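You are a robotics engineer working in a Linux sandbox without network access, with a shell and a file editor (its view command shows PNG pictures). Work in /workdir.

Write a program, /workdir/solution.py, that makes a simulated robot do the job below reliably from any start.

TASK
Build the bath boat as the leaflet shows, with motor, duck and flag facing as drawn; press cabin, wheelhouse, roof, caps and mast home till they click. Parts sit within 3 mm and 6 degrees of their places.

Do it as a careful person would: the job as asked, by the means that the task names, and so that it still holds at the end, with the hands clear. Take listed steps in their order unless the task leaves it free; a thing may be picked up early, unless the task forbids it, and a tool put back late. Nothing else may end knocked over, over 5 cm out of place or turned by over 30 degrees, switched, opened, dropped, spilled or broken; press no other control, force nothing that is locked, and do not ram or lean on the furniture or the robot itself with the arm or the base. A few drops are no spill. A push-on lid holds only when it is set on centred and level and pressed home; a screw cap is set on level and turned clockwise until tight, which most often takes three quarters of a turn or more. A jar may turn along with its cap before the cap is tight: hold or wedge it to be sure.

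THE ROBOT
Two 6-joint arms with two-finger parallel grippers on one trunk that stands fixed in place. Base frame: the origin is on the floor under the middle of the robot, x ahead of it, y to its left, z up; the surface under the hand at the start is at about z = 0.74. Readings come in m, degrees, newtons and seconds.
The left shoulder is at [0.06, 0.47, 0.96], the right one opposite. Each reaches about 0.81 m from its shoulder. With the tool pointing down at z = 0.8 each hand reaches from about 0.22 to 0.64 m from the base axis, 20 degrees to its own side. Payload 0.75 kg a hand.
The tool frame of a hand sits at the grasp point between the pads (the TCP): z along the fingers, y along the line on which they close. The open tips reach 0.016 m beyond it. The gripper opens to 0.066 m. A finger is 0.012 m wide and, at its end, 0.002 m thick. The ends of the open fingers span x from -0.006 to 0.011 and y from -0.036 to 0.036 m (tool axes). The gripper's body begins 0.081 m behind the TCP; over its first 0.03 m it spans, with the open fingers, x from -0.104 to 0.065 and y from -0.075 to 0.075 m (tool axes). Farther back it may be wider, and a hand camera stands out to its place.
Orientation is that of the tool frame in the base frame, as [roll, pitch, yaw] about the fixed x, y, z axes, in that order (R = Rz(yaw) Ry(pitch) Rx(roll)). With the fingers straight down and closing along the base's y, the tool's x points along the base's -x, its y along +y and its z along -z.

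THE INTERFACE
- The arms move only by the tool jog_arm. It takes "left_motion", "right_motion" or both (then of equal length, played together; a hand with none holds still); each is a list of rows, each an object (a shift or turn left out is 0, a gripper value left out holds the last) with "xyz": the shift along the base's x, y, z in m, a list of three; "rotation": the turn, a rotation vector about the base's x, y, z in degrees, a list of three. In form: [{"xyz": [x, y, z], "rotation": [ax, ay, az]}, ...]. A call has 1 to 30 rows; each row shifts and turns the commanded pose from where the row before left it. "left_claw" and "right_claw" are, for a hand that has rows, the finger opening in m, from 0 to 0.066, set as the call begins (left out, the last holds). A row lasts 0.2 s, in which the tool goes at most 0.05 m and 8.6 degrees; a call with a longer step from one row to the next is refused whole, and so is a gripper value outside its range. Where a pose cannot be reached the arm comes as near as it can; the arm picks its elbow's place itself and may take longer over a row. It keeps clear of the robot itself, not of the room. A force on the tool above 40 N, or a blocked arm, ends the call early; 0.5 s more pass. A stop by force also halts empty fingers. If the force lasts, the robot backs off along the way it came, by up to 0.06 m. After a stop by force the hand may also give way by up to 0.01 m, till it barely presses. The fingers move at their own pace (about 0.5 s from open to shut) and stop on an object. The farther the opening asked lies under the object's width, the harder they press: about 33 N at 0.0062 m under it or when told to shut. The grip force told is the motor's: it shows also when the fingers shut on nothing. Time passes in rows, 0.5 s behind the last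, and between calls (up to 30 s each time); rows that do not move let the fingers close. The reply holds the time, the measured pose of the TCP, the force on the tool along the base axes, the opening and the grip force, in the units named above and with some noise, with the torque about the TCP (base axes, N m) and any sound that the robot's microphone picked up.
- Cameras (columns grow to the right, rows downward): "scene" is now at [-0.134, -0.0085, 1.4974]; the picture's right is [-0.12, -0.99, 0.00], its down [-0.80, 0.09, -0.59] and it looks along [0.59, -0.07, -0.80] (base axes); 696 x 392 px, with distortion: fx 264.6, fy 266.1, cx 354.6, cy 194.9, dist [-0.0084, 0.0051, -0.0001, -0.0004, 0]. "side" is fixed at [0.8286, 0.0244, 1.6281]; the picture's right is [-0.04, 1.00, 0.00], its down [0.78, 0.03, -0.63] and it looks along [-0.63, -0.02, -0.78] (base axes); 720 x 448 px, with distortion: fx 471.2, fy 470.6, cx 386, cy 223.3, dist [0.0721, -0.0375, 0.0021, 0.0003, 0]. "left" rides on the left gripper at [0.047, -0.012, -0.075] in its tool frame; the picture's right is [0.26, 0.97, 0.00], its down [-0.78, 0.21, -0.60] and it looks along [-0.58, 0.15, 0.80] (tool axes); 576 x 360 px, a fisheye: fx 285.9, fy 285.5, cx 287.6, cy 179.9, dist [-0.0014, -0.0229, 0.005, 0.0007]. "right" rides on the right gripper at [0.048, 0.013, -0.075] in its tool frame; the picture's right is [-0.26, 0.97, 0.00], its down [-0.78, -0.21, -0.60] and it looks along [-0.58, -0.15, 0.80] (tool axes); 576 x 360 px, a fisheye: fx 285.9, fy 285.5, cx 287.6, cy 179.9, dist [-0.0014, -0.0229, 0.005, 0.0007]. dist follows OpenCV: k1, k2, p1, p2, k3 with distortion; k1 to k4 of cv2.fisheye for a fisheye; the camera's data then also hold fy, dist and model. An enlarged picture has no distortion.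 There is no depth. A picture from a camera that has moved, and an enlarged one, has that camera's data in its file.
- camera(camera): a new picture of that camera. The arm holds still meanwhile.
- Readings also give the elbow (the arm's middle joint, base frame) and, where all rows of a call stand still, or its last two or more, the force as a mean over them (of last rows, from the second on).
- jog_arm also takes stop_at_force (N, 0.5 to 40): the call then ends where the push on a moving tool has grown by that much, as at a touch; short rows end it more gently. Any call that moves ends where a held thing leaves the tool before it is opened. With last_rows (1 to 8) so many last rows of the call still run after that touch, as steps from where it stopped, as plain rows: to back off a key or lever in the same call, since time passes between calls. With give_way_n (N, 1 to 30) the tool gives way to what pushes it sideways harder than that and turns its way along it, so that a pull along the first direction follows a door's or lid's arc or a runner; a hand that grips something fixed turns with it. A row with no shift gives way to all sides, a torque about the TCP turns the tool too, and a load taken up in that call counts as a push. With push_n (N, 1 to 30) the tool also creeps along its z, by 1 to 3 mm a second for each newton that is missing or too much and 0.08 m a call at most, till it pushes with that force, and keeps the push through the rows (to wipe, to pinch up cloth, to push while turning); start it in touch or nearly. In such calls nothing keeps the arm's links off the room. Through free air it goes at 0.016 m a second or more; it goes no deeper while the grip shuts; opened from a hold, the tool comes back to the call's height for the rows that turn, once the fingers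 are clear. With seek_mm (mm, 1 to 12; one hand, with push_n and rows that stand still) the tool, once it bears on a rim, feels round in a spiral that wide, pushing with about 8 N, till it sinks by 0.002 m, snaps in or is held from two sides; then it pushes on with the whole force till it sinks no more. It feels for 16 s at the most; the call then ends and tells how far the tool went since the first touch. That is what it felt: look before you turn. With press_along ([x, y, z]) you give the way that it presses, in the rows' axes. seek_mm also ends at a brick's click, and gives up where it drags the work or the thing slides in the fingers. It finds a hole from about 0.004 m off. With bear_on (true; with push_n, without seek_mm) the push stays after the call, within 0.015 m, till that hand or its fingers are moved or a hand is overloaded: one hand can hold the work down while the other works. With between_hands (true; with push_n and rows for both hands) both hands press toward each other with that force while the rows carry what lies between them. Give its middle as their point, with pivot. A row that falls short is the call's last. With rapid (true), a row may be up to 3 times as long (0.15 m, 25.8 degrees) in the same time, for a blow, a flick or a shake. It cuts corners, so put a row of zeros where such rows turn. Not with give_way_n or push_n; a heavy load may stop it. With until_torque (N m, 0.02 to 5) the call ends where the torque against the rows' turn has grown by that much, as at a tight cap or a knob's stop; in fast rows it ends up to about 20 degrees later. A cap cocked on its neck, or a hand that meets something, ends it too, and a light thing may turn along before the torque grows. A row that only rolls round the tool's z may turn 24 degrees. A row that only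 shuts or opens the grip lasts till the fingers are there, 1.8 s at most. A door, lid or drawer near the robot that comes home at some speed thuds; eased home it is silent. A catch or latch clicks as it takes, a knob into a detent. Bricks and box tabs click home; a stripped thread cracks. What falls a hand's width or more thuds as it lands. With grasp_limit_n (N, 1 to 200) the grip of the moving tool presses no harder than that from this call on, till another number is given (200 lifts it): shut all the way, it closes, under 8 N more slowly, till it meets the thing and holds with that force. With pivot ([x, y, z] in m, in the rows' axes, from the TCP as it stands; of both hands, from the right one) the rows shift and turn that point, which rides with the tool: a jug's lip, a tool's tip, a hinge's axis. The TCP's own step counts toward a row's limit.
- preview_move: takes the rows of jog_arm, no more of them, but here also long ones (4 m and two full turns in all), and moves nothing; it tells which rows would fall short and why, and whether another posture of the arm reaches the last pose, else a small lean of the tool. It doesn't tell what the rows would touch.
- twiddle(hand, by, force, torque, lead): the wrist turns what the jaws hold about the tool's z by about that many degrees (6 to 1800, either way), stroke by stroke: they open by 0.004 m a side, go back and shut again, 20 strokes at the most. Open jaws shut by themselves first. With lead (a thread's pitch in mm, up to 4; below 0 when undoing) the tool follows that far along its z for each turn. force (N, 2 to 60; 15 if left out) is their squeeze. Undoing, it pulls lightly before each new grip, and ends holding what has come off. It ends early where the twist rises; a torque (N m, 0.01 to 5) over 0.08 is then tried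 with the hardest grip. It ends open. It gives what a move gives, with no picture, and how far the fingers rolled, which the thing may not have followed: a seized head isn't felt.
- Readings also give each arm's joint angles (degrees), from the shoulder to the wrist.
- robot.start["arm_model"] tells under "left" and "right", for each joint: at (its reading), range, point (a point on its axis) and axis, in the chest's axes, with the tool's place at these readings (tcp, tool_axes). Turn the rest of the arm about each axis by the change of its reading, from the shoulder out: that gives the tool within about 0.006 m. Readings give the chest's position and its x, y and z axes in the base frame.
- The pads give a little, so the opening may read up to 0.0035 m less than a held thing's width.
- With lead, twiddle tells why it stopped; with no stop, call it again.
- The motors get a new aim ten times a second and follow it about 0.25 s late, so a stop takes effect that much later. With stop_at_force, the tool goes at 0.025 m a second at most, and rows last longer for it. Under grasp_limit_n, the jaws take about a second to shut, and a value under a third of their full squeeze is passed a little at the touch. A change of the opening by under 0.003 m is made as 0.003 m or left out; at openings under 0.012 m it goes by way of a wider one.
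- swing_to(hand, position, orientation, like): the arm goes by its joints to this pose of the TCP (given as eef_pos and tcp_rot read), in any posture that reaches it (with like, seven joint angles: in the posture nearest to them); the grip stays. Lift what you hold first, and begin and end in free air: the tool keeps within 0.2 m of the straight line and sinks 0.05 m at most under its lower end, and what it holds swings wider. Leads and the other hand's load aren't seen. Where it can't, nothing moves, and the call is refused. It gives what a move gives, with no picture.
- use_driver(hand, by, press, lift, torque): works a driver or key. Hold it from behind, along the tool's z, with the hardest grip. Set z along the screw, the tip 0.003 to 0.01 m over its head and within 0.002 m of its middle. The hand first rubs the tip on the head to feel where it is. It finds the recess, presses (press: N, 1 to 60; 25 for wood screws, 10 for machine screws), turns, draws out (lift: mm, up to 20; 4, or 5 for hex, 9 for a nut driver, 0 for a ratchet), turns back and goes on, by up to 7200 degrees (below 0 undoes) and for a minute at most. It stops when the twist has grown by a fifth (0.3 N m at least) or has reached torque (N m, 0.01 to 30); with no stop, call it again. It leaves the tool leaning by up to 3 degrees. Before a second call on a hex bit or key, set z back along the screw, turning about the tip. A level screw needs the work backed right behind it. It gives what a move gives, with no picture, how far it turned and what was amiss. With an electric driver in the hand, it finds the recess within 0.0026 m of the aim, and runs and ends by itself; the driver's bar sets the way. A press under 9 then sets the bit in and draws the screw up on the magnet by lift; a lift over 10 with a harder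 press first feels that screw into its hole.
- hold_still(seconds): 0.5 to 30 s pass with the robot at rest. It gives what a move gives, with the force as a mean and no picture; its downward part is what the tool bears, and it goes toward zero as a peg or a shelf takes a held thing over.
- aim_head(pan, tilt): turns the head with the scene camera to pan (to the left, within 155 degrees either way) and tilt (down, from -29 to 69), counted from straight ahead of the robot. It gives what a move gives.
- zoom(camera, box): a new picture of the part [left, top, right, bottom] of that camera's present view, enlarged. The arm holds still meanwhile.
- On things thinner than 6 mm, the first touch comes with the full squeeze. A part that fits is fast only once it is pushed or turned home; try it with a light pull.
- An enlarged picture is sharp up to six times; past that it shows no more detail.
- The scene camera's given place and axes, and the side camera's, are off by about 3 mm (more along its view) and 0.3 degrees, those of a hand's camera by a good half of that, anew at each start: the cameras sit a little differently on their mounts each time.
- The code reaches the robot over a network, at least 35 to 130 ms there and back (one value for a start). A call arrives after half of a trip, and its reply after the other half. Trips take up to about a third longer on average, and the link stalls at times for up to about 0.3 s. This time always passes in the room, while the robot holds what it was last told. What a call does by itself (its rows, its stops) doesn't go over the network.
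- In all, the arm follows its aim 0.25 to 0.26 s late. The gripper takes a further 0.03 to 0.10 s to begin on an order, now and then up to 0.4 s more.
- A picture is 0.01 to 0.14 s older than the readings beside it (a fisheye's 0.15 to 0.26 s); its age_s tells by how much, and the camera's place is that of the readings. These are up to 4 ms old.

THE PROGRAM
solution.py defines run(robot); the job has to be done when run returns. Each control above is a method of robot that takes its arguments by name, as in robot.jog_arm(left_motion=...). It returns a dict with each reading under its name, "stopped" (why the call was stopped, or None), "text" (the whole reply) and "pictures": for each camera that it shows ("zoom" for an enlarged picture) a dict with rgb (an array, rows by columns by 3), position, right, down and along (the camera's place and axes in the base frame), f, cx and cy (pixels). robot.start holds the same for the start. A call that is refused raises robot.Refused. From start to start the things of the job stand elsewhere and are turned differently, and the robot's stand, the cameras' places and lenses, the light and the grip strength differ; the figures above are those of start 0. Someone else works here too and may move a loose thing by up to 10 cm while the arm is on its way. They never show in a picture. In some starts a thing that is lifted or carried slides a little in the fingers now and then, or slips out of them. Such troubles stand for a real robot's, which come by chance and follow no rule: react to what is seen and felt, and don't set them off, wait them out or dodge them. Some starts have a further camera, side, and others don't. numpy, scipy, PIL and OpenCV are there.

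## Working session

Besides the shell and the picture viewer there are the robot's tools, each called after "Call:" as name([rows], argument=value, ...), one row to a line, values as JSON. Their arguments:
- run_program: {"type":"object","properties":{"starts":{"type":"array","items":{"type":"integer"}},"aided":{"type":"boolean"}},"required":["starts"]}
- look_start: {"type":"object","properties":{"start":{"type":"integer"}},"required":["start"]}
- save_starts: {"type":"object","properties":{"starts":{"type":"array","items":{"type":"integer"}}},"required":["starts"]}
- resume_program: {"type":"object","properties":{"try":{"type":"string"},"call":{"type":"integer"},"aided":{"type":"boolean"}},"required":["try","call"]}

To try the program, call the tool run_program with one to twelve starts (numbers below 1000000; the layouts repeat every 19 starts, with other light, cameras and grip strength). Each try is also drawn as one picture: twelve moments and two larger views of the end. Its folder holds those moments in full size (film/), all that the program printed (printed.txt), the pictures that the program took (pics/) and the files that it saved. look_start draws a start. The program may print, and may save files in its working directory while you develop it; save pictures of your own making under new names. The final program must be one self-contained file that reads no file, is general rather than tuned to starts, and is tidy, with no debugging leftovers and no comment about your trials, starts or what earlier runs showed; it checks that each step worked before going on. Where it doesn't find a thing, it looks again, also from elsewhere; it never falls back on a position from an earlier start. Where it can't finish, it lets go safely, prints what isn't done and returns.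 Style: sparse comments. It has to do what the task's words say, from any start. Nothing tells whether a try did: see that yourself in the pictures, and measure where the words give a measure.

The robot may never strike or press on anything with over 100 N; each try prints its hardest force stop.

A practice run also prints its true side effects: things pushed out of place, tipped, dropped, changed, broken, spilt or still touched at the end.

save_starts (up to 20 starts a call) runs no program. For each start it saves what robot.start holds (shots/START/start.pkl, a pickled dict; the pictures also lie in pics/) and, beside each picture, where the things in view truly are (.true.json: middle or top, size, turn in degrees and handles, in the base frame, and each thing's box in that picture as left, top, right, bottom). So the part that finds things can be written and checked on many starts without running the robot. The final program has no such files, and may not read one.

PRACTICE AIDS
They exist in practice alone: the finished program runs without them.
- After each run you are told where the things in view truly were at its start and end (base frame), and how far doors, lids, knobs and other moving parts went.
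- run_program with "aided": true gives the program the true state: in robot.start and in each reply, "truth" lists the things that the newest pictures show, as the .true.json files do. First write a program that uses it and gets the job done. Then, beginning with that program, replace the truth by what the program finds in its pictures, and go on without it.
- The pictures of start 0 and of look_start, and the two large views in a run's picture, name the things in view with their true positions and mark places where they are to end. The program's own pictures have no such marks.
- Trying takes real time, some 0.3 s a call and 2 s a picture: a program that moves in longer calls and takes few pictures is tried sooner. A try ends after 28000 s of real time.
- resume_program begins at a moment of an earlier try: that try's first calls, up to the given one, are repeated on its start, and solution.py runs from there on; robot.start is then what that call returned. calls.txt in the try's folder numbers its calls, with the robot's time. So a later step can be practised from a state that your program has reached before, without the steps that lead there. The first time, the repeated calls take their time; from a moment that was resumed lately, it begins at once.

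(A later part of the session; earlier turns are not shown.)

```bash
cd /workdir; wc -l src/*.py; cat src/p_job.py
```

```text
    99 src/a_math.py
   108 src/b_shape.py
    59 src/c_colour.py
   286 src/c_parts.py
   204 src/d_view.py
   112 src/e_fit.py
   157 src/f_find.py
    54 src/k_kin.py
   141 src/l_belief.py
   274 src/m_plan.py
   212 src/n_arm.py
   420 src/o_eyes.py
   583 src/p_job.py
  2709 total


# ---------------------------------------------------------------- building

SLANT = 0.2
PECKS = [np.zeros(3)] * 2 + [r * MM * rz(a * DEG)[:, 0] for r, turn in ((0.9, 0), (1.7, 45))
                             for a in np.add((0, 180, 90, 270), turn)]


class Placing:
    """A held part on its way to a pose on the table or, riding with the mate, to a seat."""

    def __init__(self, part, move, seat=None, mate=None):
        self.part, self.move, self.arm, self.seat, self.mate = part, move, move.arm, seat, mate
        self.entry, self.clear = (seat.entry, seat.clear) if seat else (0.0, 0.0)
        self.local = inv(mate.T) @ move.goal if mate else move.goal
        shape, up = part.shape, self.local[2, :3]
        self.lead = shape.middle + up * ((shape.convex - shape.middle) @ up).min() * (part.kind is not WHEEL)
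        self.aside = np.zeros(3)

    @property
    def goal(self):
        return self.mate.T @ self.local if self.mate else self.local

    @property
    def offset(self):
        return apply(self.part.T, self.lead) - apply(self.goal, self.lead)

    @property
    def height(self):
        return self.offset[2]

    @property
    def tilt(self):
        return angle(self.part.T[2, :3], self.goal[2, :3])

    @property
    def point(self):
        return apply(self.part.local, self.lead)

    def aim(self, height):
        """The way down slants inward while there is room, so that shoulder and elbow never have to turn back."""
        slant = SLANT * np.clip(height - self.clear - 0.002, 0, 0.03) * self.arm.outward(self.goal)
        return shifted(self.goal, self.aside + slant + height * EZ) @ inv(self.part.local), self.point


class Builder(Bench):
    def __init__(self, robot):
        super().__init__(robot)
        self.move = self.hold = self.moored = None
        self.shunned, self.side_of_view, self.retakes = [], 0.0, 0

    def the(self, kind):
        return next(t for t in self.things if t.kind is kind)

    def places(self, seat):
        return [self.the(seat.mate).T @ seat.local @ fit for fit in seat.kind.fits]

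    def nearest_place(self, part, seat):
        return min(self.places(seat), key=lambda T: norm(gap(T, part.T)[3:]))

    def misfit(self, part, seat):
        """Shift and turn from the nearest right place to a part, in the mate's axes."""
        here, goal = (inv(self.the(seat.mate).T) @ T for T in (part.T, self.nearest_place(part, seat)))
        turn = gap(goal, here)[3:]
        if len(part.kind.fits) >= 24:
            turn = rotvec(align(goal[:3, 2], here[:3, 2]))
        return np.r_[middle(part.shape, here) - middle(part.shape, goal), turn]

    def stops(self, part, seat, relief, all_ways):
        kind, now = part.kind, levelled(part.kind, -part.T[2, :3])
        downs = [] if kind is MAST else [kind.rests[0]]
        if abs(now[2]) < 0.5:
            downs.append(now)
        if all_ways:
            downs += [levelled(kind, down) for down in kind.rests[1:]]
        spots = free_spots(self.arms, relief, self.inside, min(kind.shape.radius, 0.05), 2 if all_ways else 4)
        stops = [resting(kind.shape, down, a * DEG, spot) for spot in spots for a in range(0, 360, 30) for down in downs]
        if kind is MAST:
            stops += [self.the(seat.mate).T @ seat.local @ pose(R=rz(a * DEG)) for a in range(15, 360, 15)]
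        return stops

    def next_move(self, part, seat):
        relief, stays, best = self.relief(part), self.sits(part, seat, seat.play), None
        goals = [self.nearest_place(part, seat)] if stays and seat.play else self.places(seat)
        for effort in range(1 if stays else 3 if self.hold else 4):
            relief.care = 0.5 if effort == 3 else 1.0
            stops = self.stops(part, seat, relief, effort > 1) if effort else ()
            best = plan(self.arms, part.kind, part.T, goals, relief, stops, seat.entry, True, 0.0, self.hold, self.shunned)
            if best and (effort or best.cost < EXTRA_MOVE + 0.5):
                break
        return best

    def way_in(self, part, move, relief):
        """The direction from which the open fingers can reach a grasp."""
        T = part.T @ move.grasp
        ways = [unit(EZ - T[:3, 1] * T[2, 1]), -T[:3, 2]]
        play = (move.opening - move.width) / 2

        def bumps(way):
            poses = np.array([shifted(T, way * d) for d in (0.006, 0.014, 0.024, 0.036)])
            room = room_cost(relief, move.arm.side, poses, np.full(4, move.width), np.full(4, play))
            return np.isinf(room).sum() + sum(not Grasps.clear(part.kind, inv(part.T) @ P, move.width, play) for P in poses)

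        return min(ways, key=bumps)

    def standoff(self, part, move, way):
        """How far back from a grasp the fingertips are still clear of the part."""
        up = (part.T @ move.grasp)[:3, :3].T @ way
        P = apply(inv(move.grasp), surface(part.shape, 2.5)) - [PINCH, 0, 0.016]
        beside = (np.abs(np.abs(P[:, 1]) - move.width / 2) < 0.003) & (np.abs(P @ np.cross(up, EY)) < 0.012)
        return np.clip((P[beside] @ up).max(initial=0) + 0.001, 0.014, 0.04)

    def over(self, arm, T, relief, width, least):
        """The pose raised until the hand, opened so wide, is clear of all things."""
        clearance = relief.clearance(placed(T[None], arm.points(width)), 8)[0][0]
        return shifted(T, EZ * max(least, 0.012 - clearance))

    def check(self, arm, thing):
        """Looks at a thing; one that was never recognised from close by is searched for once more."""
        seen = thing in self.look(arm, thing)
        if not (seen or thing.sure or thing.parent or thing.wrong):
            self.lose(thing)
        if not thing.known:
            raise Trouble(f"the {thing.name} is not where it was")

    def revisit(self, thing):
        """Looks at a thing afresh from close by, each time from another side."""
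        self.side_of_view += 2.4
        views = [(*self.vantage(arm, thing.middle, 0.18, self.side_of_view), arm) for arm in self.arms]
        T, cost, arm = min(views, key=lambda view: view[1])
        if np.isinf(cost):
            return self.lose(thing)
        self.fly(arm, T)
        thing.loosen(doubts(2, 2, 4, 4))
        thing.sure = thing.rested = False
        self.check(arm, thing)

    def pick(self, part, move):
        """Takes hold of a part, unless it turns out to lie otherwise than planned for."""
        arm, planned = move.arm, part.T
        way = self.way_in(part, move, self.relief(part))
        near = self.standoff(part, move, way)

        def grasp(back):
            return shifted(part.T @ move.grasp, back * (way + 0.0014 / near * arm.outward(part.T)))

        def as_planned():
            self.check(arm, part)
            return norm(middle(part.shape, planned) - part.middle) < 0.005 and norm(gap(planned, part.T)[3:]) < 8 * DEG

        self.fly(arm, self.over(arm, grasp(near + 0.021), self.relief(), WIDE, 0.005), 0.015)
        if arm.width < WIDE - 0.002:
            arm.grip(WIDE)
        if not part.parent and part is not self.hull:
            part.loosen(doubts(1, 2, 3, 3))
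            part.rested = False
        if not as_planned():
            return False
        planned = part.T
        arm.steer(grasp(near + 0.018), move.pinch)
        arm.grip(move.opening)
        arm.steer(grasp(near + 0.008), move.pinch)
        if not as_planned():
            return False
        arm.reach(grasp(near), move.pinch, (0.6, 2, 1.2), 3)
        for back in np.linspace(near, 0.005, math.ceil(near / 0.015) + 1)[1:]:
            if not arm.landed:
                arm.steer(grasp(back), move.pinch, 0.005)
        if not arm.landed:
            arm.steer(grasp(0.0), move.pinch, 0.003, slack=(0.5, 0.35, 1.2))
        if not arm.landed:
            arm.reach(grasp(0.0), move.pinch, (0.8, 0.6, 1.5), 2)
        if arm.miss(grasp(0.0), move.pinch, arm.tool.q)[0][2] > -0.0035:
            arm.grip(0)
        if not -0.0045 < arm.width - move.width < 0.002:
            self.shunned.append(move)
            arm.grip(move.opening)
            arm.steer(shifted(arm.tool.T, way * 0.035))
            part.loosen(doubts(3, 1, 5, 10))
            self.uneasy = part.missed = True
            raise Trouble(f"the fingers missed the {part.name}")
        self.grasped(part, move)
        return True

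    def grasped(self, part, move):
        """Takes in that the closed fingers have centred the part and squared it up."""
        arm = move.arm
        part.hand_over(arm.tool)
        part.loosen(np.diag(np.square([0.6 * MM, 2 * MM, 0.6 * MM, 4 * DEG, 2 * DEG, 4 * DEG])))
        centre, axis = apply(move.grasp, move.pinch), move.grasp[:3, 1]
        if part.kind.rolls and abs(axis[2]) < 0.5:
            axis = unit(part.local[1, :3] * [1, 1, 0])
            centre = centre * [0, 0, 1]
        H = np.zeros((3, len(self.belief.P)))
        H[:, part.slot] = np.vstack([lever(apply(part.local, centre) - apply(part.local, part.pivot))[1], np.eye(6)[[3, 5]]])
        turn = rotvec(align(part.local[:3, :3] @ axis, EY))
        self.belief.observe(H, np.r_[-apply(part.local, centre)[1], turn[[0, 2]]], [0.3 * MM, DEG, DEG])
        arm.held, self.hold = part, move
        part.rested = part.built = part.doubted = part.missed = False

    def lift(self, arm, height):
        start = arm.tool.T
        for up in np.linspace(0.006, height, math.ceil(height / 0.025) + 1):
            arm.steer(shifted(start, up * EZ), pace=0.004 if up < 0.01 else 0.008, slack=(0.5, 1.5, 1.5))

    def inspect(self, arm, part, mate=None):
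        """Looks at a part and at all that bears its mate."""
        bearers = [t for t in self.things if mate and (t is mate or (t.kind in (HULL, DECK) and mate.rides_on(t)))]
        self.look(arm, part, *bearers)
        if mate and not self.hull.known:
            raise Trouble("the boat has moved")

    def watch(self, placing):
        part, move = placing.part, placing.move
        part.loosen(doubts(0.4, 0.4, 1, 1))
        self.inspect(move.arm, part, placing.mate)
        slid = gap(move.grasp, inv(part.local))
        if norm(apply(part.local @ move.grasp, move.pinch) - move.pinch) > 0.005 or norm(slid[3:]) > 10 * DEG:
            raise Trouble(f"the {part.name} has slid in the fingers")
        if part.doubted and placing.seat and len(self.shunned) < 3:
            self.shunned.append(move)
            raise Trouble(f"the {part.name} hangs askew in the fingers")

    def approach(self, placing):
        arm, entry = placing.arm, placing.entry
        self.fly(arm, placing.aim(max(entry + 0.03, placing.clear + 0.012))[0], 0.015)
        for stages in ((), (0.021, 0.014), (0.009, 0.005)) if placing.seat else ((), (0.02, 0.012)):
            for above in stages:
                arm.steer(*placing.aim(entry + above))
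            self.watch(placing)
            if norm(placing.goal[:3, 3] - placing.move.goal[:3, 3]) > 0.012:
                raise Trouble("the boat has shifted")

    def set_down(self, part, move):
        placing = Placing(part, move)
        self.approach(placing)
        self.lower(placing, 0.0008)
        self.release(placing)

    def insert(self, part, move, seat):
        """Brings the held part into its seat and, unless it is to be taken out again, pushes it home."""
        arm, placing = move.arm, Placing(part, move, seat, self.the(seat.mate))
        arm.clicked, clicks = False, seat.clicks and move.final
        if norm(placing.offset) > 0.005:
            self.approach(placing)
            self.engage(placing)
            self.lower(placing, 0.0008 if move.final else 0.003)
            self.dragged(placing)
        if move.final and (clicks or part.kind is DUCK or placing.height > 0.0018) and not arm.clicked:
            part.loosen(doubts(0.5, 0.5, 2, 1))
            self.watch(placing)
            if part.kind in (DUCK, MAST):
                self.face(placing)
            if part.kind is WHEELHOUSE and self.retakes < 2:
                self.mind_duck(placing)
            if norm(placing.offset[:2]) < 0.0025 and placing.tilt < 7 * DEG:
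                self.push_home(placing, clicks)
            elif clicks or placing.height > 0.005:
                self.withdraw(placing, "is not square in its seat")
        if placing.height > (0.003 if clicks else 0.008 if part.kind is WHEEL else 0.006) and not arm.clicked:
            self.withdraw(placing, "does not go in")
        if part.kind is ROOF and arm.clicked:
            self.straighten_deck(placing)
        self.release(placing)
        part.snapped = arm.clicked

    def face(self, placing):
        """Turns a part in its round seat until it points the right way."""
        for _ in range(3):
            turn = heading(inv(placing.part.T) @ placing.goal)
            if abs(turn) < 2 * DEG:
                return
            placing.arm.steer(placing.part.T @ pose(R=rz(turn)) @ inv(placing.part.local), placing.point, touching=True)
            self.jostled(placing.mate, 1.5)
            self.watch(placing)

    def straighten_deck(self, placing):
        """The deck can turn a little about its posts; the roof, once it is fast, is a handle to turn it back."""
        arm, deck = placing.arm, self.the(DECK)
        for _ in range(2):
            self.inspect(arm, placing.part, placing.mate)
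            turn = self.misfit(deck, DECK_SEAT)[5]
            if abs(turn) < DEG:
                return
            back = about([-25, 0, 0], rz(-turn))
            arm.steer(deck.T @ back @ inv(deck.T) @ arm.tool.T, placing.point, 0.004, True, (0.35, 0.7, 0.3))
            deck.local = deck.local @ back
            self.jostled(placing.mate, 1.0)

    def slide(self, placing):
        """Moves a part across to the middle of its seat."""
        arm, across = placing.arm, placing.mate.T[:3, 1]
        arm.reach(shifted(arm.tool.T, -across * (across @ placing.offset)), placing.move.pinch, (0.35, 0.7, 0.7), 3)
        self.release(placing)

    def mind_duck(self, placing):
        """The wheelhouse can brush the beak on its way down; then it comes off again, and the duck is set anew."""
        duck, view = self.the(DUCK), self.view
        view.T = placing.arm.camera.T
        others = in_line(view, duck.body, [t.body for t in self.hiding(placing.arm, [duck])])
        ahead = Fit(view, [(duck.shape, placing.mate.T @ DUCK_SEAT.local)], doubts(0.7, 0.3, 1, 0.01), others, 6).T
        evidence = beak_evidence(view, ahead, others)
        if evidence.max() > max(evidence[0] + 0.04, 0.12):
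            duck.reset(ahead @ DUCK_TURNS[evidence.argmax()], doubts(0.6, 0.5, 1.5, 4), placing.mate)
            duck.built, duck.facing = False, 0.0
            self.retakes += 1
            self.withdraw(placing, "has turned the duck")

    def withdraw(self, placing, why):
        self.shunned.append(placing.move)
        self.lift(placing.arm, max(0.01, placing.clear + 0.015 - placing.height))
        self.hull.loosen(doubts(2, 0, 0, 1))
        raise Trouble(f"the {placing.part.name} {why}")

    def engage(self, placing):
        """Dips the part into its seat; where it lands on the rim, it looks and tries again, later a little aside."""
        arm, entry, caught = placing.arm, placing.entry, placing.seat.caught

        def engaged():
            return placing.height < caught or arm.clicked

        for attempt, placing.aside in enumerate(PECKS):
            arm.steer(*placing.aim(entry + 0.0025))
            arm.reach(*placing.aim(entry + 0.0015), tries=3)
            arm.steer(*placing.aim(caught - 0.0017), 0.0025, True)
            for deeper in (0.003, 0.0055):
                if not engaged() and arm.force[2] < 9:
                    self.sink(placing, caught - deeper)
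            for radius in (0.0015, 0.003) if self.may_shake(placing, attempt) else ():
                if not engaged():
                    arm.shake(placing.point, radius)
                if not engaged():
                    self.sink(placing, caught - 0.003)
            if engaged():
                return
            arm.steer(*placing.aim(entry + 0.012), 0.004)
            arm.steer(*placing.aim(entry + 0.006))
            self.jostled(placing.mate, 0.7)
            placing.part.loosen(doubts(0.3, 0.3, 2, 0.5))
            self.watch(placing)
        self.withdraw(placing, "does not find its seat")

    def may_shake(self, placing, attempt):
        """Shaking helps a part in, but it may turn the duck on its peg."""
        return not self.the(DUCK).built or placing.mate is self.hull or attempt >= 6

    def sink(self, placing, height):
        placing.arm.steer(*placing.aim(height), 0.004, True, (0.7, 0.4, 0.8))

    def lower(self, placing, enough):
        """Goes down step by step, the harder the more it sticks, until the part is low enough or sinks no more."""
        arm, stalls, deeper = placing.arm, 0, 0.0
        while placing.height > enough and not (placing.seat and arm.clicked):
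            before = placing.height
            height = before - 0.012 if before > 0.016 else 0.003 if before > 0.006 else enough - 0.0008
            self.sink(placing, height - deeper)
            deeper = np.clip(deeper + 0.7 * (placing.height - height), 0, 0.007) if placing.seat else 0.0
            if before - placing.height < 0.001:
                stalls += 1
                if placing.height < 0.003 or stalls == (3 if placing.seat else 2):
                    return
                if placing.seat and not self.the(DUCK).built:
                    arm.shake(placing.point, 0.002)

    def jostled(self, mate, mm):
        self.hull.loosen(doubts(mm, 0, 0, 0.6 * mm))
        for deck in self.things:
            if deck.kind is DECK and deck.built:
                deck.loosen(doubts(0.5, 0, 0, 1.5 if mate.kind in (DECK, WHEELHOUSE) else 0.7))

    def dragged(self, placing):
        """The boat is light, so it follows a part that is in its seat."""
        offset = placing.offset * [1, 1, 0]
        self.hull.local = shifted(self.hull.local, offset)
        self.jostled(placing.mate, 1 + 0.6 * norm(offset) / MM)
        placing.aside = np.zeros(3)

    def push_home(self, placing, clicks):
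        """Pushes harder step by step until the part has clicked or, if it has no click, is down."""
        arm = placing.arm
        for force in (10, 16, 21, 26, 30, 32, 34, 34) if clicks else (8, 12, 16, 20, 24):
            if arm.clicked or (placing.height < 0.001 and not clicks):
                break
            arm.press(force)
        arm.press(3)
        self.dragged(placing)

    def release(self, placing):
        arm, part, move = placing.arm, placing.part, placing.move
        arm.grip(move.opening)
        arm.held = self.hold = None
        if placing.seat:
            spin = heading(inv(placing.goal) @ part.T) * part.kind.rolls
            rise = max(0.5, 0.7 * placing.height / MM)
            play = 2.0 if part.kind is WHEEL else 0.6
            part.reset(placing.goal @ pose(R=rz(spin)), doubts(play, rise, 1 + rise, 2.5), placing.mate)
        else:
            part.hand_over(None)
            part.loosen(doubts(1.5, 1 + abs(placing.height) / MM, 5, 3))
            self.rest(part)
        move.grasp = inv(part.T) @ arm.tool.T
        way = self.way_in(part, move, self.relief(part))
        start = arm.tool.T
        arm.steer(shifted(start, way * 0.008), move.pinch, 0.004, slack=(0.5, 1.5, 1.5))
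        arm.steer(shifted(start, way * 0.03), move.pinch, slack=(0.5, 1.5, 1.5))
        clear = self.over(arm, arm.tool.T, self.relief(), WIDE, 0.0)
        if clear[2, 3] > arm.tool.T[2, 3] + 0.006:
            arm.steer(clear, pace=0.015, slack=(1, 1.5, 1.5))
        arm.grip(WIDE)
        self.inspect(arm, part, placing.mate)

    def let_go(self):
        """Sets the held part down on a free spot, much as it hangs in the hand."""
        move = copy.copy(self.hold)
        arm, part = move.arm, move.arm.held
        down = -part.T[2, :3]
        if angle(levelled(part.kind, down), down) < 20 * DEG:
            down = levelled(part.kind, down)
        relief = self.relief()
        spots = free_spots([arm], relief, self.inside, min(part.shape.radius, 0.05))
        goals = np.array([part.T] + [resting(part.shape, down, a * DEG, spot) for spot in spots for a in range(0, 360, 30)])
        hands = goals @ inv(part.local)
        short = np.maximum(0.002 - relief.clearance(placed(hands, arm.points(move.opening)), 3)[0], 0)
        cost = posture_cost(arm.tool, hands) + 400 * short
        cost[0] = 100
        best = cost.argmin()
        move.goal, move.grasp = shifted(goals[best], max(0.0, short[best] - 0.002) * EZ), inv(part.local)
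        self.set_down(part, move)

    def recover(self):
        """After trouble: a stopped hand goes up a little, and a part that has left the fingers counts as lost."""
        for arm in self.arms:
            with contextlib.suppress(Trouble):
                if arm.stopped and not arm.parked:
                    self.uneasy = True
                    self.shunned += [self.move] if self.move else []
                    arm.follow([arm.tool.q])
                    arm.follow(arm.column(arm.tool.T, arm.tool.T[2, 3] + 0.02, 0, arm.tool.q), 0.006)
            if arm.held:
                with contextlib.suppress(Trouble):
                    arm.grip(0)
                if arm.width < max(self.hold.width - 0.006, 0.0012):
                    self.lose(arm.held)
                    arm.held.placed = False
                    arm.held = self.hold = None

    def tow(self, relief):
        """Slides the boat nearer by its mast socket or its stern. Tells whether there is a way to."""
        goals, gains = slides(self.hull.T, relief)
        self.move = move = goals and plan(self.arms, TOWED_HULL, self.hull.T, goals, self.relief(self.hull),
                                               goal_costs=-30 * gains, shunned=self.shunned)
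        if move and self.pick(self.hull, move):
            start, way = move.arm.tool.T, (move.goal - self.hull.T)[:3, 3] * [1, 1, 0]
            with contextlib.suppress(Trouble):
                for share in np.linspace(0, 1, int(norm(way) / 0.02) + 2)[1:]:
                    move.arm.steer(shifted(start, share * way + 0.001 * EZ), move.pinch, slack=(1, 0.5, 1))
            self.release(Placing(self.hull, move))
        return bool(move)

    def berth(self):
        """Brings the hull to where both arms can work on it; it is lifted only while it is empty."""
        for _ in range(8):
            try:
                self.locate(self.hull)
                load = [t for t in self.things if t.rides_on(self.hull)]
                relief = self.relief(self.hull, *load)
                parts = [(t.kind, t.T if t.placed else self.hull.T) for t in self.things]
                poses, costs, stay = berths(self.arms, self.hull.T, parts, relief, self.inside)
                if stay[0] and not self.hold:
                    break
                self.move = move = not load and plan(self.arms, HULL, self.hull.T, poses[~stay], relief,
                                                     goal_costs=costs[~stay], hold=self.hold, shunned=self.shunned)
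                if move and (self.hold or self.pick(self.hull, move)):
                    self.lift(move.arm, 0.02)
                    self.set_down(self.hull, move)
                    break
                if self.hold:
                    self.let_go()
                elif not move and not self.tow(relief):
                    break
            except Trouble:
                self.recover()
        self.moored = self.hull.middle

    def sits(self, part, seat, play=0.0):
        off, askew = self.misfit(part, seat), 3.3 if part.kind is DUCK else 4.5
        near = norm(off[:2]) < 0.0018 + play and abs(off[2]) < 0.003 and norm(off[3:]) < askew * DEG
        return near and part.parent is self.the(seat.mate)

    def advance(self, part, seat):
        """One move of a part toward its seat. Tells whether it was the one that should bring it home."""
        if not self.hold and norm(self.hull.middle - self.moored) > 0.04:
            self.berth()
        self.locate(part, self.hull)
        move = None if self.hold and part.doubted else self.next_move(part, seat)
        if not move and self.hold:
            self.let_go()
            return False
        if not move:
            self.revisit(part)
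            raise Trouble(f"no way to take the {part.name} to its place")
        self.move = move
        if not self.hold:
            seated, stays = part.parent is not None, move.final and self.sits(part, seat, seat.play)
            if not self.pick(part, move):
                return False
            if stays and seat.play:
                self.slide(Placing(part, move, seat, self.the(seat.mate)))
                return True
            if not stays:
                self.lift(move.arm, seat.clear + 0.012 if seated else 0.02)
        if norm((self.the(seat.mate).T @ seat.local)[:3, 3] - move.goal[:3, 3]) < 0.04:
            self.insert(part, move, seat)
        else:
            self.set_down(part, move)
        return move.final

    def install(self, seat):
        self.move, self.shunned, presses, reason = None, [], 0, "it does not sit right"
        for _ in range(10):
            part = min((t for t in self.things if t.kind is seat.kind and not t.built),
                       key=lambda t: (not t.parent, not t.known, norm(t.middle - self.hull.middle)))
            try:
                if seat.kind is WHEELHOUSE and not self.the(DUCK).built:
                    if self.hold:
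                        self.let_go()
                    self.install(DUCK_SEAT)
                if self.advance(part, seat) and (part.snapped or self.sits(part, seat)):
                    presses += 1
                    if part.snapped or not seat.clicks or (presses > 1 and self.misfit(part, seat)[2] < 0.0008):
                        part.built = True
                        return
                    reason = "it does not click"
            except Trouble as trouble:
                reason = str(trouble)
                self.recover()
        raise Trouble(f"the {seat.kind.name} is not in place ({reason})")

    def mind_wheel(self):
        """The paddle wheel can creep along its axle while the boat is worked on."""
        wheel = self.the(WHEEL)
        wheel.built = wheel.sure = False
        for _ in range(3):
            try:
                if wheel.known and not wheel.sure:
                    self.revisit(wheel)
            except Trouble:
                self.recover()
        wheel.built = wheel.known and abs(self.misfit(wheel, WHEEL_SEAT)[1]) < 0.0018
        if not wheel.built:
            self.install(WHEEL_SEAT)

    def build(self):
        self.survey()
        self.caution = 0
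        self.berth()
        for seat in STEPS:
            self.install(seat)
        self.mind_wheel()

    def finish(self):
        """Leaves both hands empty and clear."""
        for _ in range(3):
            try:
                if self.hold:
                    self.locate()
                    self.let_go()
                for arm in self.arms:
                    self.park(arm)
                return
            except Trouble:
                self.recover()


def run(robot):
    builder = Builder(robot)
    try:
        builder.build()
    except Trouble as trouble:
        left = [thing.name for thing in builder.things[1:] if not thing.built]
        print(f"The boat is not finished: {trouble}. Not fitted: {', '.join(left)}.")
    builder.finish()
```

```bash
cd /workdir; cat src/n_arm.py; cat mk.sh; ls exp | head -50
```

```text
# ---------------------------------------------------------------- moving an arm

DOWN = np.diag([-1.0, 1, -1])
WIDE = 0.066
PLAY = np.array([0.12, 0.4, 0.42, 0.1, 0.2, 0.14]) * DEG
PLAY_PER_REACH = np.array([0, 1.6, 0, 0, 0, 0]) * DEG
STIFFNESS = np.array([120, 240, 240, 80, 80, 30])
STILL = {"xyz": [0, 0, 0]}


class Trouble(Exception):
    pass


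class Finger:
    def __init__(self, arm, side):
        self.arm, self.side, self.jacobian = arm, side, arm.tool.jacobian

    @property
    def body(self):
        return FINGERS[self.side], self.arm.tool.T @ pose(self.side * self.arm.width / 2 * EY)


class Arm:
    """Drives one arm by its joints, allowing for their sag and for the play that friction gives them."""

    def __init__(self, robot, belief, name):
        start = robot.start
        self.robot, self.name, self.side = robot, name, 1 if name == "left" else -1
        self.kin = Kinematics(start["arm_model"][name], start["chest position"])
        self.tool = Tool(belief, self.kin)
        self.fingers = [Finger(self, side) for side in (1, -1)]
        self.housing = housing_points(self.side)
        self.held, self.parked, self.clicked, self.landed = None, False, False, False
        self.read(start)
        self.take_stock()
        self.mount = inv(self.reading) @ camera_pose(start["pictures"][name])
        self.camera = Frame(belief, self.mount, doubts(2.5, 2.5, 0.25, 0.25), self.tool)

    def read(self, reply):
        told = {key.split("_", 1)[1]: value for key, value in reply.items() if key.startswith(self.name + "_")}
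        self.reading = pose(told["eef_pos"], Rotation.from_euler("xyz", told["tcp_rot"], degrees=True).as_matrix())
        self.width, self.force = told["width"], np.array(told.get("mean force", told["contact_force"]))
        for sound in re.findall(r"\b(snap|click|pop)\b", reply["text"]):
            self.clicked = sound != "pop"
        self.stopped = reply.get("stopped") or ("out of reach" if "out of reach" in reply["text"] else None)
        self.match(self.reading, np.radians(np.delete(told["joint angles"], 2)) * self.kin.signs)

    def match(self, T, q):
        """Sharpens the rounded joint readings by the tool's read pose."""
        weights = 1 / np.repeat([0.05 * MM, 0.05 * DEG], 3)
        for _ in range(2):
            J = weights[:, None] * self.kin.jacobian(q)
            q = q + np.linalg.solve(J.T @ J + np.eye(6) / (0.5 * DEG) ** 2, J.T @ (weights * gap(self.kin.forward(q), T)))
        self.tool.read(q)

    def take_stock(self):
        self.command, self.order = self.reading, self.tool.q
        self.sag = np.zeros(6)

    def photo(self):
        return View(self.robot.zoom(camera=self.name, box=[108, 0, 468, 360])["pictures"]["zoom"], self.camera.T)

    def send(self, orders, **options):
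        rows = []
        for order in orders:
            T = self.kin.forward(order)
            step = gap(self.command, T)
            n = int(max(norm(step[:3]) / 0.048, norm(step[3:]) / (8.4 * DEG))) + 1
            rows += [{"xyz": (step[:3] / n).tolist(), "rotation": np.degrees(step[3:] / n).tolist()}] * n
            self.command, self.order = T, order
        rows += [STILL] * (2 if rows else 3)
        for first in range(0, len(rows), 30):
            try:
                self.read(self.robot.jog_arm(**{self.name + "_motion": rows[first:first + 30]}, **options))
            except self.robot.Refused as refusal:
                self.stopped = str(refusal)
            if self.stopped:
                self.take_stock()
                raise Trouble(self.stopped)

    def grip(self, width):
        self.send([], **{self.name + "_claw": float(np.clip(width, 0, WIDE))})

    def play(self, q):
        """How far each joint trails its order; the shoulder's friction grows with its load."""
        return PLAY + PLAY_PER_REACH * norm((self.kin.chain(q)[2][4] - self.kin.shoulder)[:2])

    @property
    def taken(self):
        """How much of each joint's play is taken up, from -1 to 1."""
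        return np.clip((self.order - self.tool.q - self.sag) / self.play(self.tool.q), -1, 1)

    def follow(self, path, pace=0.04, touching=False):
        """Moves through these joint readings, and learns from where it ends unless it has landed on something."""
        path = np.array([self.tool.q, *path])
        poses = [self.kin.forward(q) for q in path]
        steps = np.array([gap(a, b) for a, b in zip(poses, poses[1:])])
        lengths = np.maximum(np.linalg.norm(steps[:, :3], axis=1) / pace,
                             np.linalg.norm(steps[:, 3:], axis=1) / (8 * DEG)) + 1e-9
        rows = np.arange(int(lengths.sum() + 2.6))
        speeds = np.minimum(np.minimum(rows, rows[::-1]) + 0.5, 2.0)
        marks = np.cumsum(speeds) / speeds.sum() * lengths.sum()
        track = np.column_stack([np.interp(marks, np.r_[0, np.cumsum(lengths)], column) for column in path.T])
        taken, orders = self.taken, []
        for last, q in zip([path[0], *track], track):
            before, taken = taken, np.where(np.abs(q - last) > 1e-8, np.sign(q - last), taken)
            if not orders and np.abs(taken - before).max() > 0.5:
                orders.append(last + self.sag + taken * self.play(last))
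            orders.append(q + self.sag + taken * self.play(q))
        self.parked = False
        self.send(orders)
        self.landed = self.reading[2, 3] > poses[-1][2, 3] + 0.001 and (touching or self.force[2] > 14)
        if not self.landed:
            driven, over = np.ptp(path, axis=0) > 0, self.tool.q - path[-1]
            trust = np.where(driven, 0.85, 0.5 * (over * taken > 0.2 * DEG))
            sag = self.order - self.tool.q - np.sign(taken) * self.play(self.tool.q)
            self.sag = np.clip(self.sag + trust * (sag - self.sag), -10 * DEG, 10 * DEG)

    def press(self, force):
        """Shifts the command so that the motors bear straight down with so many newtons."""
        T, axes, points = self.kin.chain(self.tool.q)
        torque = np.cross(axes, T[:3, 3] - points)[:, 2] * (self.force[2] - force)
        torque += 0.5 * np.cross(axes, points[4] - points)[:, :2] @ self.force[:2]
        self.send([self.order + share * torque / STIFFNESS for share in (0.4, 0.75, 1)])

    def shake(self, point, radius):
        """Circles a point of the tool with the waist and the wrist, while shoulder and elbow keep pushing."""
        light = np.array([0.7, 0, 0, 1, 1, 0])
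        J = self.miss(self.tool.T, point, self.tool.q)[1][:3] * light
        ways = light[:, None] * np.linalg.pinv(J, 0.15)[:, :2]
        turns = np.arange(17) * math.pi / 4
        swings = radius * (np.minimum(np.minimum(turns, turns[::-1]) / 2, 1) * [np.cos(turns), np.sin(turns)]).T @ ways.T
        centre = np.where(light > 0, self.tool.q + self.sag, self.order)
        self.send([*(centre + swings[1:] + np.sign(np.diff(swings, axis=0)) * PLAY), centre])

    def miss(self, goal, point, q):
        """How far a point of the tool is from where it should be, and how the joints change that."""
        T = self.tool.at(q)
        here = apply(T, point)
        J = lever(here - T[:3, 3]) @ block_diag(*[self.tool.parent.T[:3, :3]] * 2) @ self.kin.jacobian(q + self.tool.offsets)
        return np.r_[apply(goal, point) - here, gap(T, goal)[3:]], J

    def steer(self, goal, point=np.zeros(3), pace=0.008, touching=False, slack=(0.35, 0.7, 0.7)):
        """A short move toward a true pose; joints that would have to turn back for little gain stay still."""
        weights = 1 / np.array([slack[0] * MM] * 2 + [slack[1] * MM] + [slack[2] * DEG] * 3)
        q = want = self.tool.q
        for _ in range(5):
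            error, J = self.miss(goal, point, want)
            J = weights[:, None] * J
            want = want + np.linalg.solve(J.T @ J + np.eye(6) / (6 * DEG) ** 2, J.T @ (weights * error))
        options, taken = [], self.taken
        for used in map(np.array, itertools.product((True, False), repeat=6)):
            A, change = J[:, used], np.zeros(6)
            change[used] = (want - q)[used] + np.linalg.solve(
                A.T @ A + np.eye(used.sum()) / DEG ** 2, A.T @ J[:, ~used] @ (want - q)[~used])
            unsure = (0.015 * DEG + 0.15 * self.play(q) * np.abs(np.sign(change) - taken)) * used
            options.append((norm(J @ (q + change - want)) ** 2 + norm(J * unsure) ** 2, change))
        change = min(options, key=lambda option: option[0])[1]
        if change.any():
            self.follow([q + change], pace, touching)
        return change.any()

    def reach(self, goal, point=np.zeros(3), slack=(0.35, 1.5, 0.7), tries=4):
        for _ in range(tries):
            error = self.miss(goal, point, self.tool.q)[0]
            if (norm(error[:2]) < 1.3 * slack[0] * MM and abs(error[2]) < 1.3 * slack[1] * MM
                    and norm(error[3:]) < 1.5 * slack[2] * DEG) or not self.steer(goal, point, slack=slack) or self.landed:
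                break

    def outward(self, T):
        return unit((T[:3, 3] - self.kin.shoulder) * [1, 1, 0])

    def points(self, width=None):
        half = (self.width if width is None else width) / 2
        P = [P + out * half for P, out in (TIPS, SHANKS)] + [self.housing]
        return np.vstack(P + ([apply(self.held.local, surface(self.held.shape, 6))] if self.held else []))

    def column(self, T, height, pull, near):
        """Joint readings from a pose straight up to a height, drawn in by pull or as the reach demands."""
        path = []
        rise = max(0.0, height - T[2, 3])
        for up in np.linspace(0, rise, int(rise / 0.02) + 2):
            arm = T[:3, 3] + up * EZ - self.kin.hand * T[:3, 2] - self.kin.shoulder
            limit = max(0.97 * (self.kin.upper + self.kin.fore), norm(arm - up * EZ) - up)
            inward = max(norm(arm[:2]) - math.sqrt(limit ** 2 - arm[2] ** 2), min(pull, max(0, up - 0.03)))
            goal = inv(self.tool.parent.T) @ shifted(T, up * EZ - inward * unit(arm * [1, 1, 0]))
            near = self.kin.nearest(goal, near + self.tool.offsets) - self.tool.offsets
            path.append(near)
        return path

    def route(self, goal, relief, margin, descent):
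        """Up, across and down to a pose, no higher than the things on the way demand."""
        start, points, routes = self.tool.T, self.points(), []
        lowest = min(max(start[2, 3], goal[2, 3] + descent), min(start[2, 3], goal[2, 3]) + 0.1)
        for height, pull in itertools.product(lowest + np.arange(0, 0.25, 0.02), (0, 0.06)):
            up = self.column(start, height, pull, self.tool.q)
            down = self.column(goal, height, pull, self.tool.joints_for(goal))[::-1]
            across = np.linspace(up[-1], down[0], int(np.abs(down[0] - up[-1]) @ [30, 30, 20, 10, 10, 5]) + 2)
            P = placed(np.array([self.tool.at(q) for q in across]), points)
            fair, tight = (c.min() for c in relief.clearance(P, 15 + margin, 7))
            routes.append((min(tight, 0.02) - 0.001 * len(routes) ** 0.5, [up, across, down]))
            if fair > (14 + margin) * MM:
                return routes[-1][1]
        return max(routes, key=lambda route: route[0])[1]

    def fly(self, goal, relief, margin, descent=0.0):
        for leg in self.route(goal, relief, margin, descent):
            if np.abs(leg[-1] - leg[0]).max() > 0.3 * DEG:
                self.follow(leg[1:])
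#!/bin/bash
# dev build: pieces, an optional override, hooks
cd /workdir; cat src/*.py $1 hooks.py > solution.py; python -c "import ast;ast.parse(open('solution.py').read())"
all.py
bench.py
collect.py
creep.py
ctl.py
e_fit_old.py
ends.py
flip.py
ik.py
limit.py
miscal.py
pmodels.py
redo.py
rig.py
still.py
survey.py
sys.py
tiny.py
tour.py
tow.py
wheel.py
```

```bash
cd /workdir; grep -l "out of reach" runs/0[3-4]*/log.txt | head -30; grep -h "out of reach" runs/0[2-4]*/log.txt | cut -c1-250 | head -40; cat runs/048_start123/calls.txt | sed -n 548,560p | cut -c1-400
```

```text
runs/048_start123/log.txt
[769]    TEXT None ["right hand out of reach, approached as far as the arm can: row 5 (row 5: the arm would meet the robot's body; short by 0.011 m and 0.0 degrees)"]
[769] TROUBLE out of reach
[790]    TEXT None ["right hand out of reach, approached as far as the arm can: row 5 (row 5: the arm would meet the robot's body; short by 0.008 m and 0.0 degrees)"]
[790] TROUBLE out of reach
[811]    TEXT None ["right hand out of reach, approached as far as the arm can: row 5 (row 5: the arm would meet the robot's body; short by 0.008 m and 0.0 degrees)"]
[811] TROUBLE out of reach
[832]    TEXT None ["right hand out of reach, approached as far as the arm can: row 5 (row 5: the arm would meet the robot's body; short by 0.006 m and 0.0 degrees)"]
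[832] TROUBLE out of reach
[853]    TEXT None ["right hand out of reach, approached as far as the arm can: row 5 (row 5: the arm would meet the robot's body; short by 0.012 m and 0.0 degrees)"]
[853] TROUBLE out of reach
[874]    TEXT None ["right hand out of reach, approached as far as the arm can: row 5 (row 5: the arm would meet the robot's body; short by 0.008 m and 0.0 degrees)"]
[874] TROUBLE out of reach
[895]    TEXT None ["right hand out of reach, approached as far as the arm can: row 5 (row 5: the arm would meet the robot's body; short by 0.006 m and 0.0 degrees)"]
[895] TROUBLE out of reach
[916]    TEXT None ["right hand out of reach, approached as far as the arm can: row 5 (row 5: the arm would meet the robot's body; short by 0.008 m and 0.0 degrees)"]
[916] TROUBLE out of reach
[937]    TEXT None ["right hand out of reach, approached as far as the arm can: row 5 (row 5: the arm would meet the robot's body; short by 0.008 m and 0.0 degrees)"]
[937] TROUBLE out of reach
[958]    TEXT None ["right hand out of reach, approached as far as the arm can: row 5 (row 5: the arm would meet the robot's body; short by 0.006 m and 0.0 degrees)"]
[958] TROUBLE out of reach
[961] TROUBLE the life ring is not in place (out of reach)
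[297]    TEXT None ["left hand out of reach, approached as far as the arm can: row 9 (row 9: the arm would meet the robot's body; short by 0.01 m and 0.0 degrees)"]
[297] TROUBLE out of reach
<run_path>.Trouble: out of reach
[5]    TEXT None ['left hand out of reach, approached as far as the arm can: row 19 (row 19: the arm is stretched; short by 0.008 m and 1.0 degrees)']
[5] TROUBLE out of reach
<run_path>.Trouble: out of reach
[415]    TEXT None ['left hand out of reach, approached as far as the arm can: row 1 (row 1: joint 2 at its end (1 is at the shoulder); short by 0.034 m and 2.0 degrees)']
[415] TROUBLE out of reach
[419]    TEXT None ['left hand out of reach, approached as far as the arm can: row 4 (row 4: the arm is stretched; short by 0.011 m and 0.0 degrees)']
[419] TROUBLE out of reach
[423]    TEXT None ['left hand out of reach, approached as far as the arm can: row 3 (row 3: the arm is stretched; short by 0.028 m and 0.0 degrees)']
[423] TROUBLE out of reach
[427]    TEXT None ['left hand out of reach, approached as far as the arm can: row 2 (row 2: the arm is stretched; short by 0.012 m and 0.0 degrees)']
[427] TROUBLE out of reach
[431]    TEXT None ['left hand out of reach, approached as far as the arm can: row 3 (row 3: the arm is stretched; short by 0.024 m and 0.0 degrees)']
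[431] TROUBLE out of reach
[552]    TEXT None ["left hand out of reach, approached as far as the arm can: row 2 (row 2: the arm would meet the robot's body; short by 0.005 m and 1.0 degrees)", 'heard: snap']
[552] TROUBLE out of reach
548 951.0 s zoom
549 953.0 s jog_arm
550 954.6 s jog_arm
551 956.2 s jog_arm
552 957.1 s jog_arm
553 958.5 s jog_arm
554 960.6 s jog_arm
555 961.8 s jog_arm
556 964.0 s jog_arm
557 969.4 s jog_arm
558 970.4 s aim_head
559 970.6 s camera
560 970.6 s zoom
```

```bash
cd /workdir; grep -n "snapped\|clicked" src/*.py | cut -c1-170; sed -n 1,110p src/m_plan.py
```

```text
src/l_belief.py:124:        self.known = self.placed = self.sure = self.doubted = self.rested = self.built = self.snapped = False
src/n_arm.py:36:        self.held, self.parked, self.clicked, self.landed = None, False, False, False
src/n_arm.py:47:            self.clicked = sound != "pop"
src/p_job.py:244:        arm.clicked, clicks = False, seat.clicks and move.final
src/p_job.py:250:        if move.final and (clicks or part.kind is DUCK or placing.height > 0.0018) and not arm.clicked:
src/p_job.py:261:        if placing.height > (0.003 if clicks else 0.008 if part.kind is WHEEL else 0.006) and not arm.clicked:
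src/p_job.py:263:        if part.kind is ROOF and arm.clicked:
src/p_job.py:266:        part.snapped = arm.clicked
src/p_job.py:321:            return placing.height < caught or arm.clicked
src/p_job.py:354:        while placing.height > enough and not (placing.seat and arm.clicked):
src/p_job.py:380:        """Pushes harder step by step until the part has clicked or, if it has no click, is down."""
src/p_job.py:383:            if arm.clicked or (placing.height < 0.001 and not clicks):
src/p_job.py:529:                if self.advance(part, seat) and (part.snapped or self.sits(part, seat)):
src/p_job.py:531:                    if part.snapped or not seat.clicks or (presses > 1 and self.misfit(part, seat)[2] < 0.0008):


# ---------------------------------------------------------------- planning

PINCH = 3.8 * MM
EXTRA_MOVE = 2.5


@functools.lru_cache(None)
def surface(shape, spacing):
    """Points all over a shape, about so many mm apart."""
    points = []
    for a, b, c, d in shape.points[shape.quads]:
        u, v = (np.linspace(0, 1, int(max(norm(p), norm(q)) / (spacing * MM)) + 2)[:, None]
                for p, q in ((b - a, c - d), (d - a, c - b)))
        points.append(((a + u * (b - a)) + v[:, None] * ((d + u * (c - d)) - (a + u * (b - a)))).reshape(-1, 3))
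    points = np.vstack(points)
    return points[np.unique(np.round(points / (0.8 * spacing * MM)), axis=0, return_index=True)[1]]


def finger_points(spacing, z0, z1):
    P = surface(FINGERS[1], spacing)
    P = P[(P[:, 2] > z0 * MM) & (P[:, 2] < z1 * MM)]
    return np.vstack([P, P * [1, -1, 1]]), np.repeat([EY, -EY], len(P), 0)


def placed(T, P, shifts=0):
    """Points of the tool's frame for many tool poses."""
    return (P + shifts) @ T[:, :3, :3].transpose(0, 2, 1) + T[:, None, :3, 3]


TIPS, SHANKS = finger_points(3, -6, 17), finger_points(7, -82, -6)


def housing_points(side):
    return np.vstack([surface(shape, 16) for shape in (*HOUSING, LENS[side])])


class Relief:
    """The height of everything that stands on the table, on a millimetre grid. care scales all margins."""
    CORNER = np.array([0.0, -0.8])

    def __init__(self, bodies):
        self.care, self.maps = 1.0, {0: np.full((1600, 850), TABLE, np.float32)}
        quads = np.vstack([apply(T, s.points)[s.quads[s.normals @ T[2, :3] > -0.05]] for s, T in bodies])
        corners = np.round((quads[..., :2] - self.CORNER) / MM * 16).astype(np.int32)
        tops = quads[..., 2].max(1)
        for i in np.argsort(tops):
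            cv2.fillConvexPoly(self.maps[0], corners[i], tops[i], shift=4)

    def grown(self, mm):
        if mm not in self.maps:
            side = 2 * int(0.7 * mm) + 1
            disc = cv2.getStructuringElement(cv2.MORPH_CROSS, (2 * mm + 2 - side,) * 2)
            self.maps[mm] = cv2.dilate(cv2.dilate(self.maps[0], np.ones((side, side))), disc)
        return self.maps[mm]

    def cells(self, P):
        x, y = ((P[..., k] - self.CORNER[k]) / MM + 0.5 for k in (0, 1))
        return y.astype(int).clip(0, 1599) * 850 + x.astype(int).clip(0, 849)

    def clearance(self, P, *margins):
        """How high each set of points stays over the relief when that is grown sideways by each margin."""
        cells = self.cells(P)
        return [(P[..., 2] - self.grown(int(mm * self.care)).take(cells)).min(-1) for mm in margins]

    def flat_round(self):
        """For each cell, how far level ground reaches on all sides."""
        height = self.maps[0]
        flat = (self.grown(1) - height < 0.002) & (height < BOARD_TOP + 0.002)
        return cv2.distanceTransform(flat.astype(np.uint8), cv2.DIST_L2, 3) * MM


class Grasps:
    """All the ways to pinch a kind of part in which the hand stays clear of it: tool poses in the part's frame."""

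    def __init__(self, kind):
        rows = []
        for grip, flip, a, depth in itertools.product(kind.grips, (1, -1), range(0, 360, 10), (12.5, 9.5)):
            y = flip * grip.axis
            z = rot(grip.axis * a * DEG) @ (-EZ if abs(y[2]) < 0.5 else -rz(math.atan2(grip.point[1], grip.point[0]))[:, 0])
            R = np.c_[np.cross(y, z), y, z]
            beak_hidden = (1 - R[0, 0]) / 2 * (kind is DUCK)
            rows.append((pose(grip.point - R @ [PINCH, 0, depth * MM], R), grip.width, grip.builds,
                         grip.cost + 0.25 * (depth > 11) + 1.5 * beak_hidden, depth * MM))
        T, width, builds, cost, depth = (np.array(column) for column in zip(*rows))
        play = np.minimum(0.005, (0.066 - width) / 2)
        ok = np.array([self.clear(kind, *row) for row in zip(T, width, play)])
        self.T, self.width, self.builds, self.cost, self.depth, self.play = (
            column[ok] for column in (T, width, builds, cost, depth, play))

    def with_one_more(self, like, T):
        more = copy.copy(self)
        for name, column in vars(self).items():
            setattr(more, name, np.concatenate([column, [T if name == "T" else column[like]]]))
        return more

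    @staticmethod
    def clear(kind, T, width, play):
        x, y, z = apply(inv(T), surface(kind.shape, 2.5)).T / MM
        near = (z < 17) & (np.abs(y) > width / MM / 2 + 0.4)
        x0, x1, inner, outer = (np.interp(z[near], FINGER[:, 0], FINGER[:, k]) for k in range(1, 5))
        out = np.abs(y[near]) - width / MM / 2
        touches = (x[near] > x0 - 1) & (x[near] < x1 + 1) & (out > inner + 0.4 + 1.6 * (kind is HULL))
        return z.min() > -60 and not np.any(touches & (out < outer + play / MM + 1))


grasps_of = functools.lru_cache(None)(Grasps)
```

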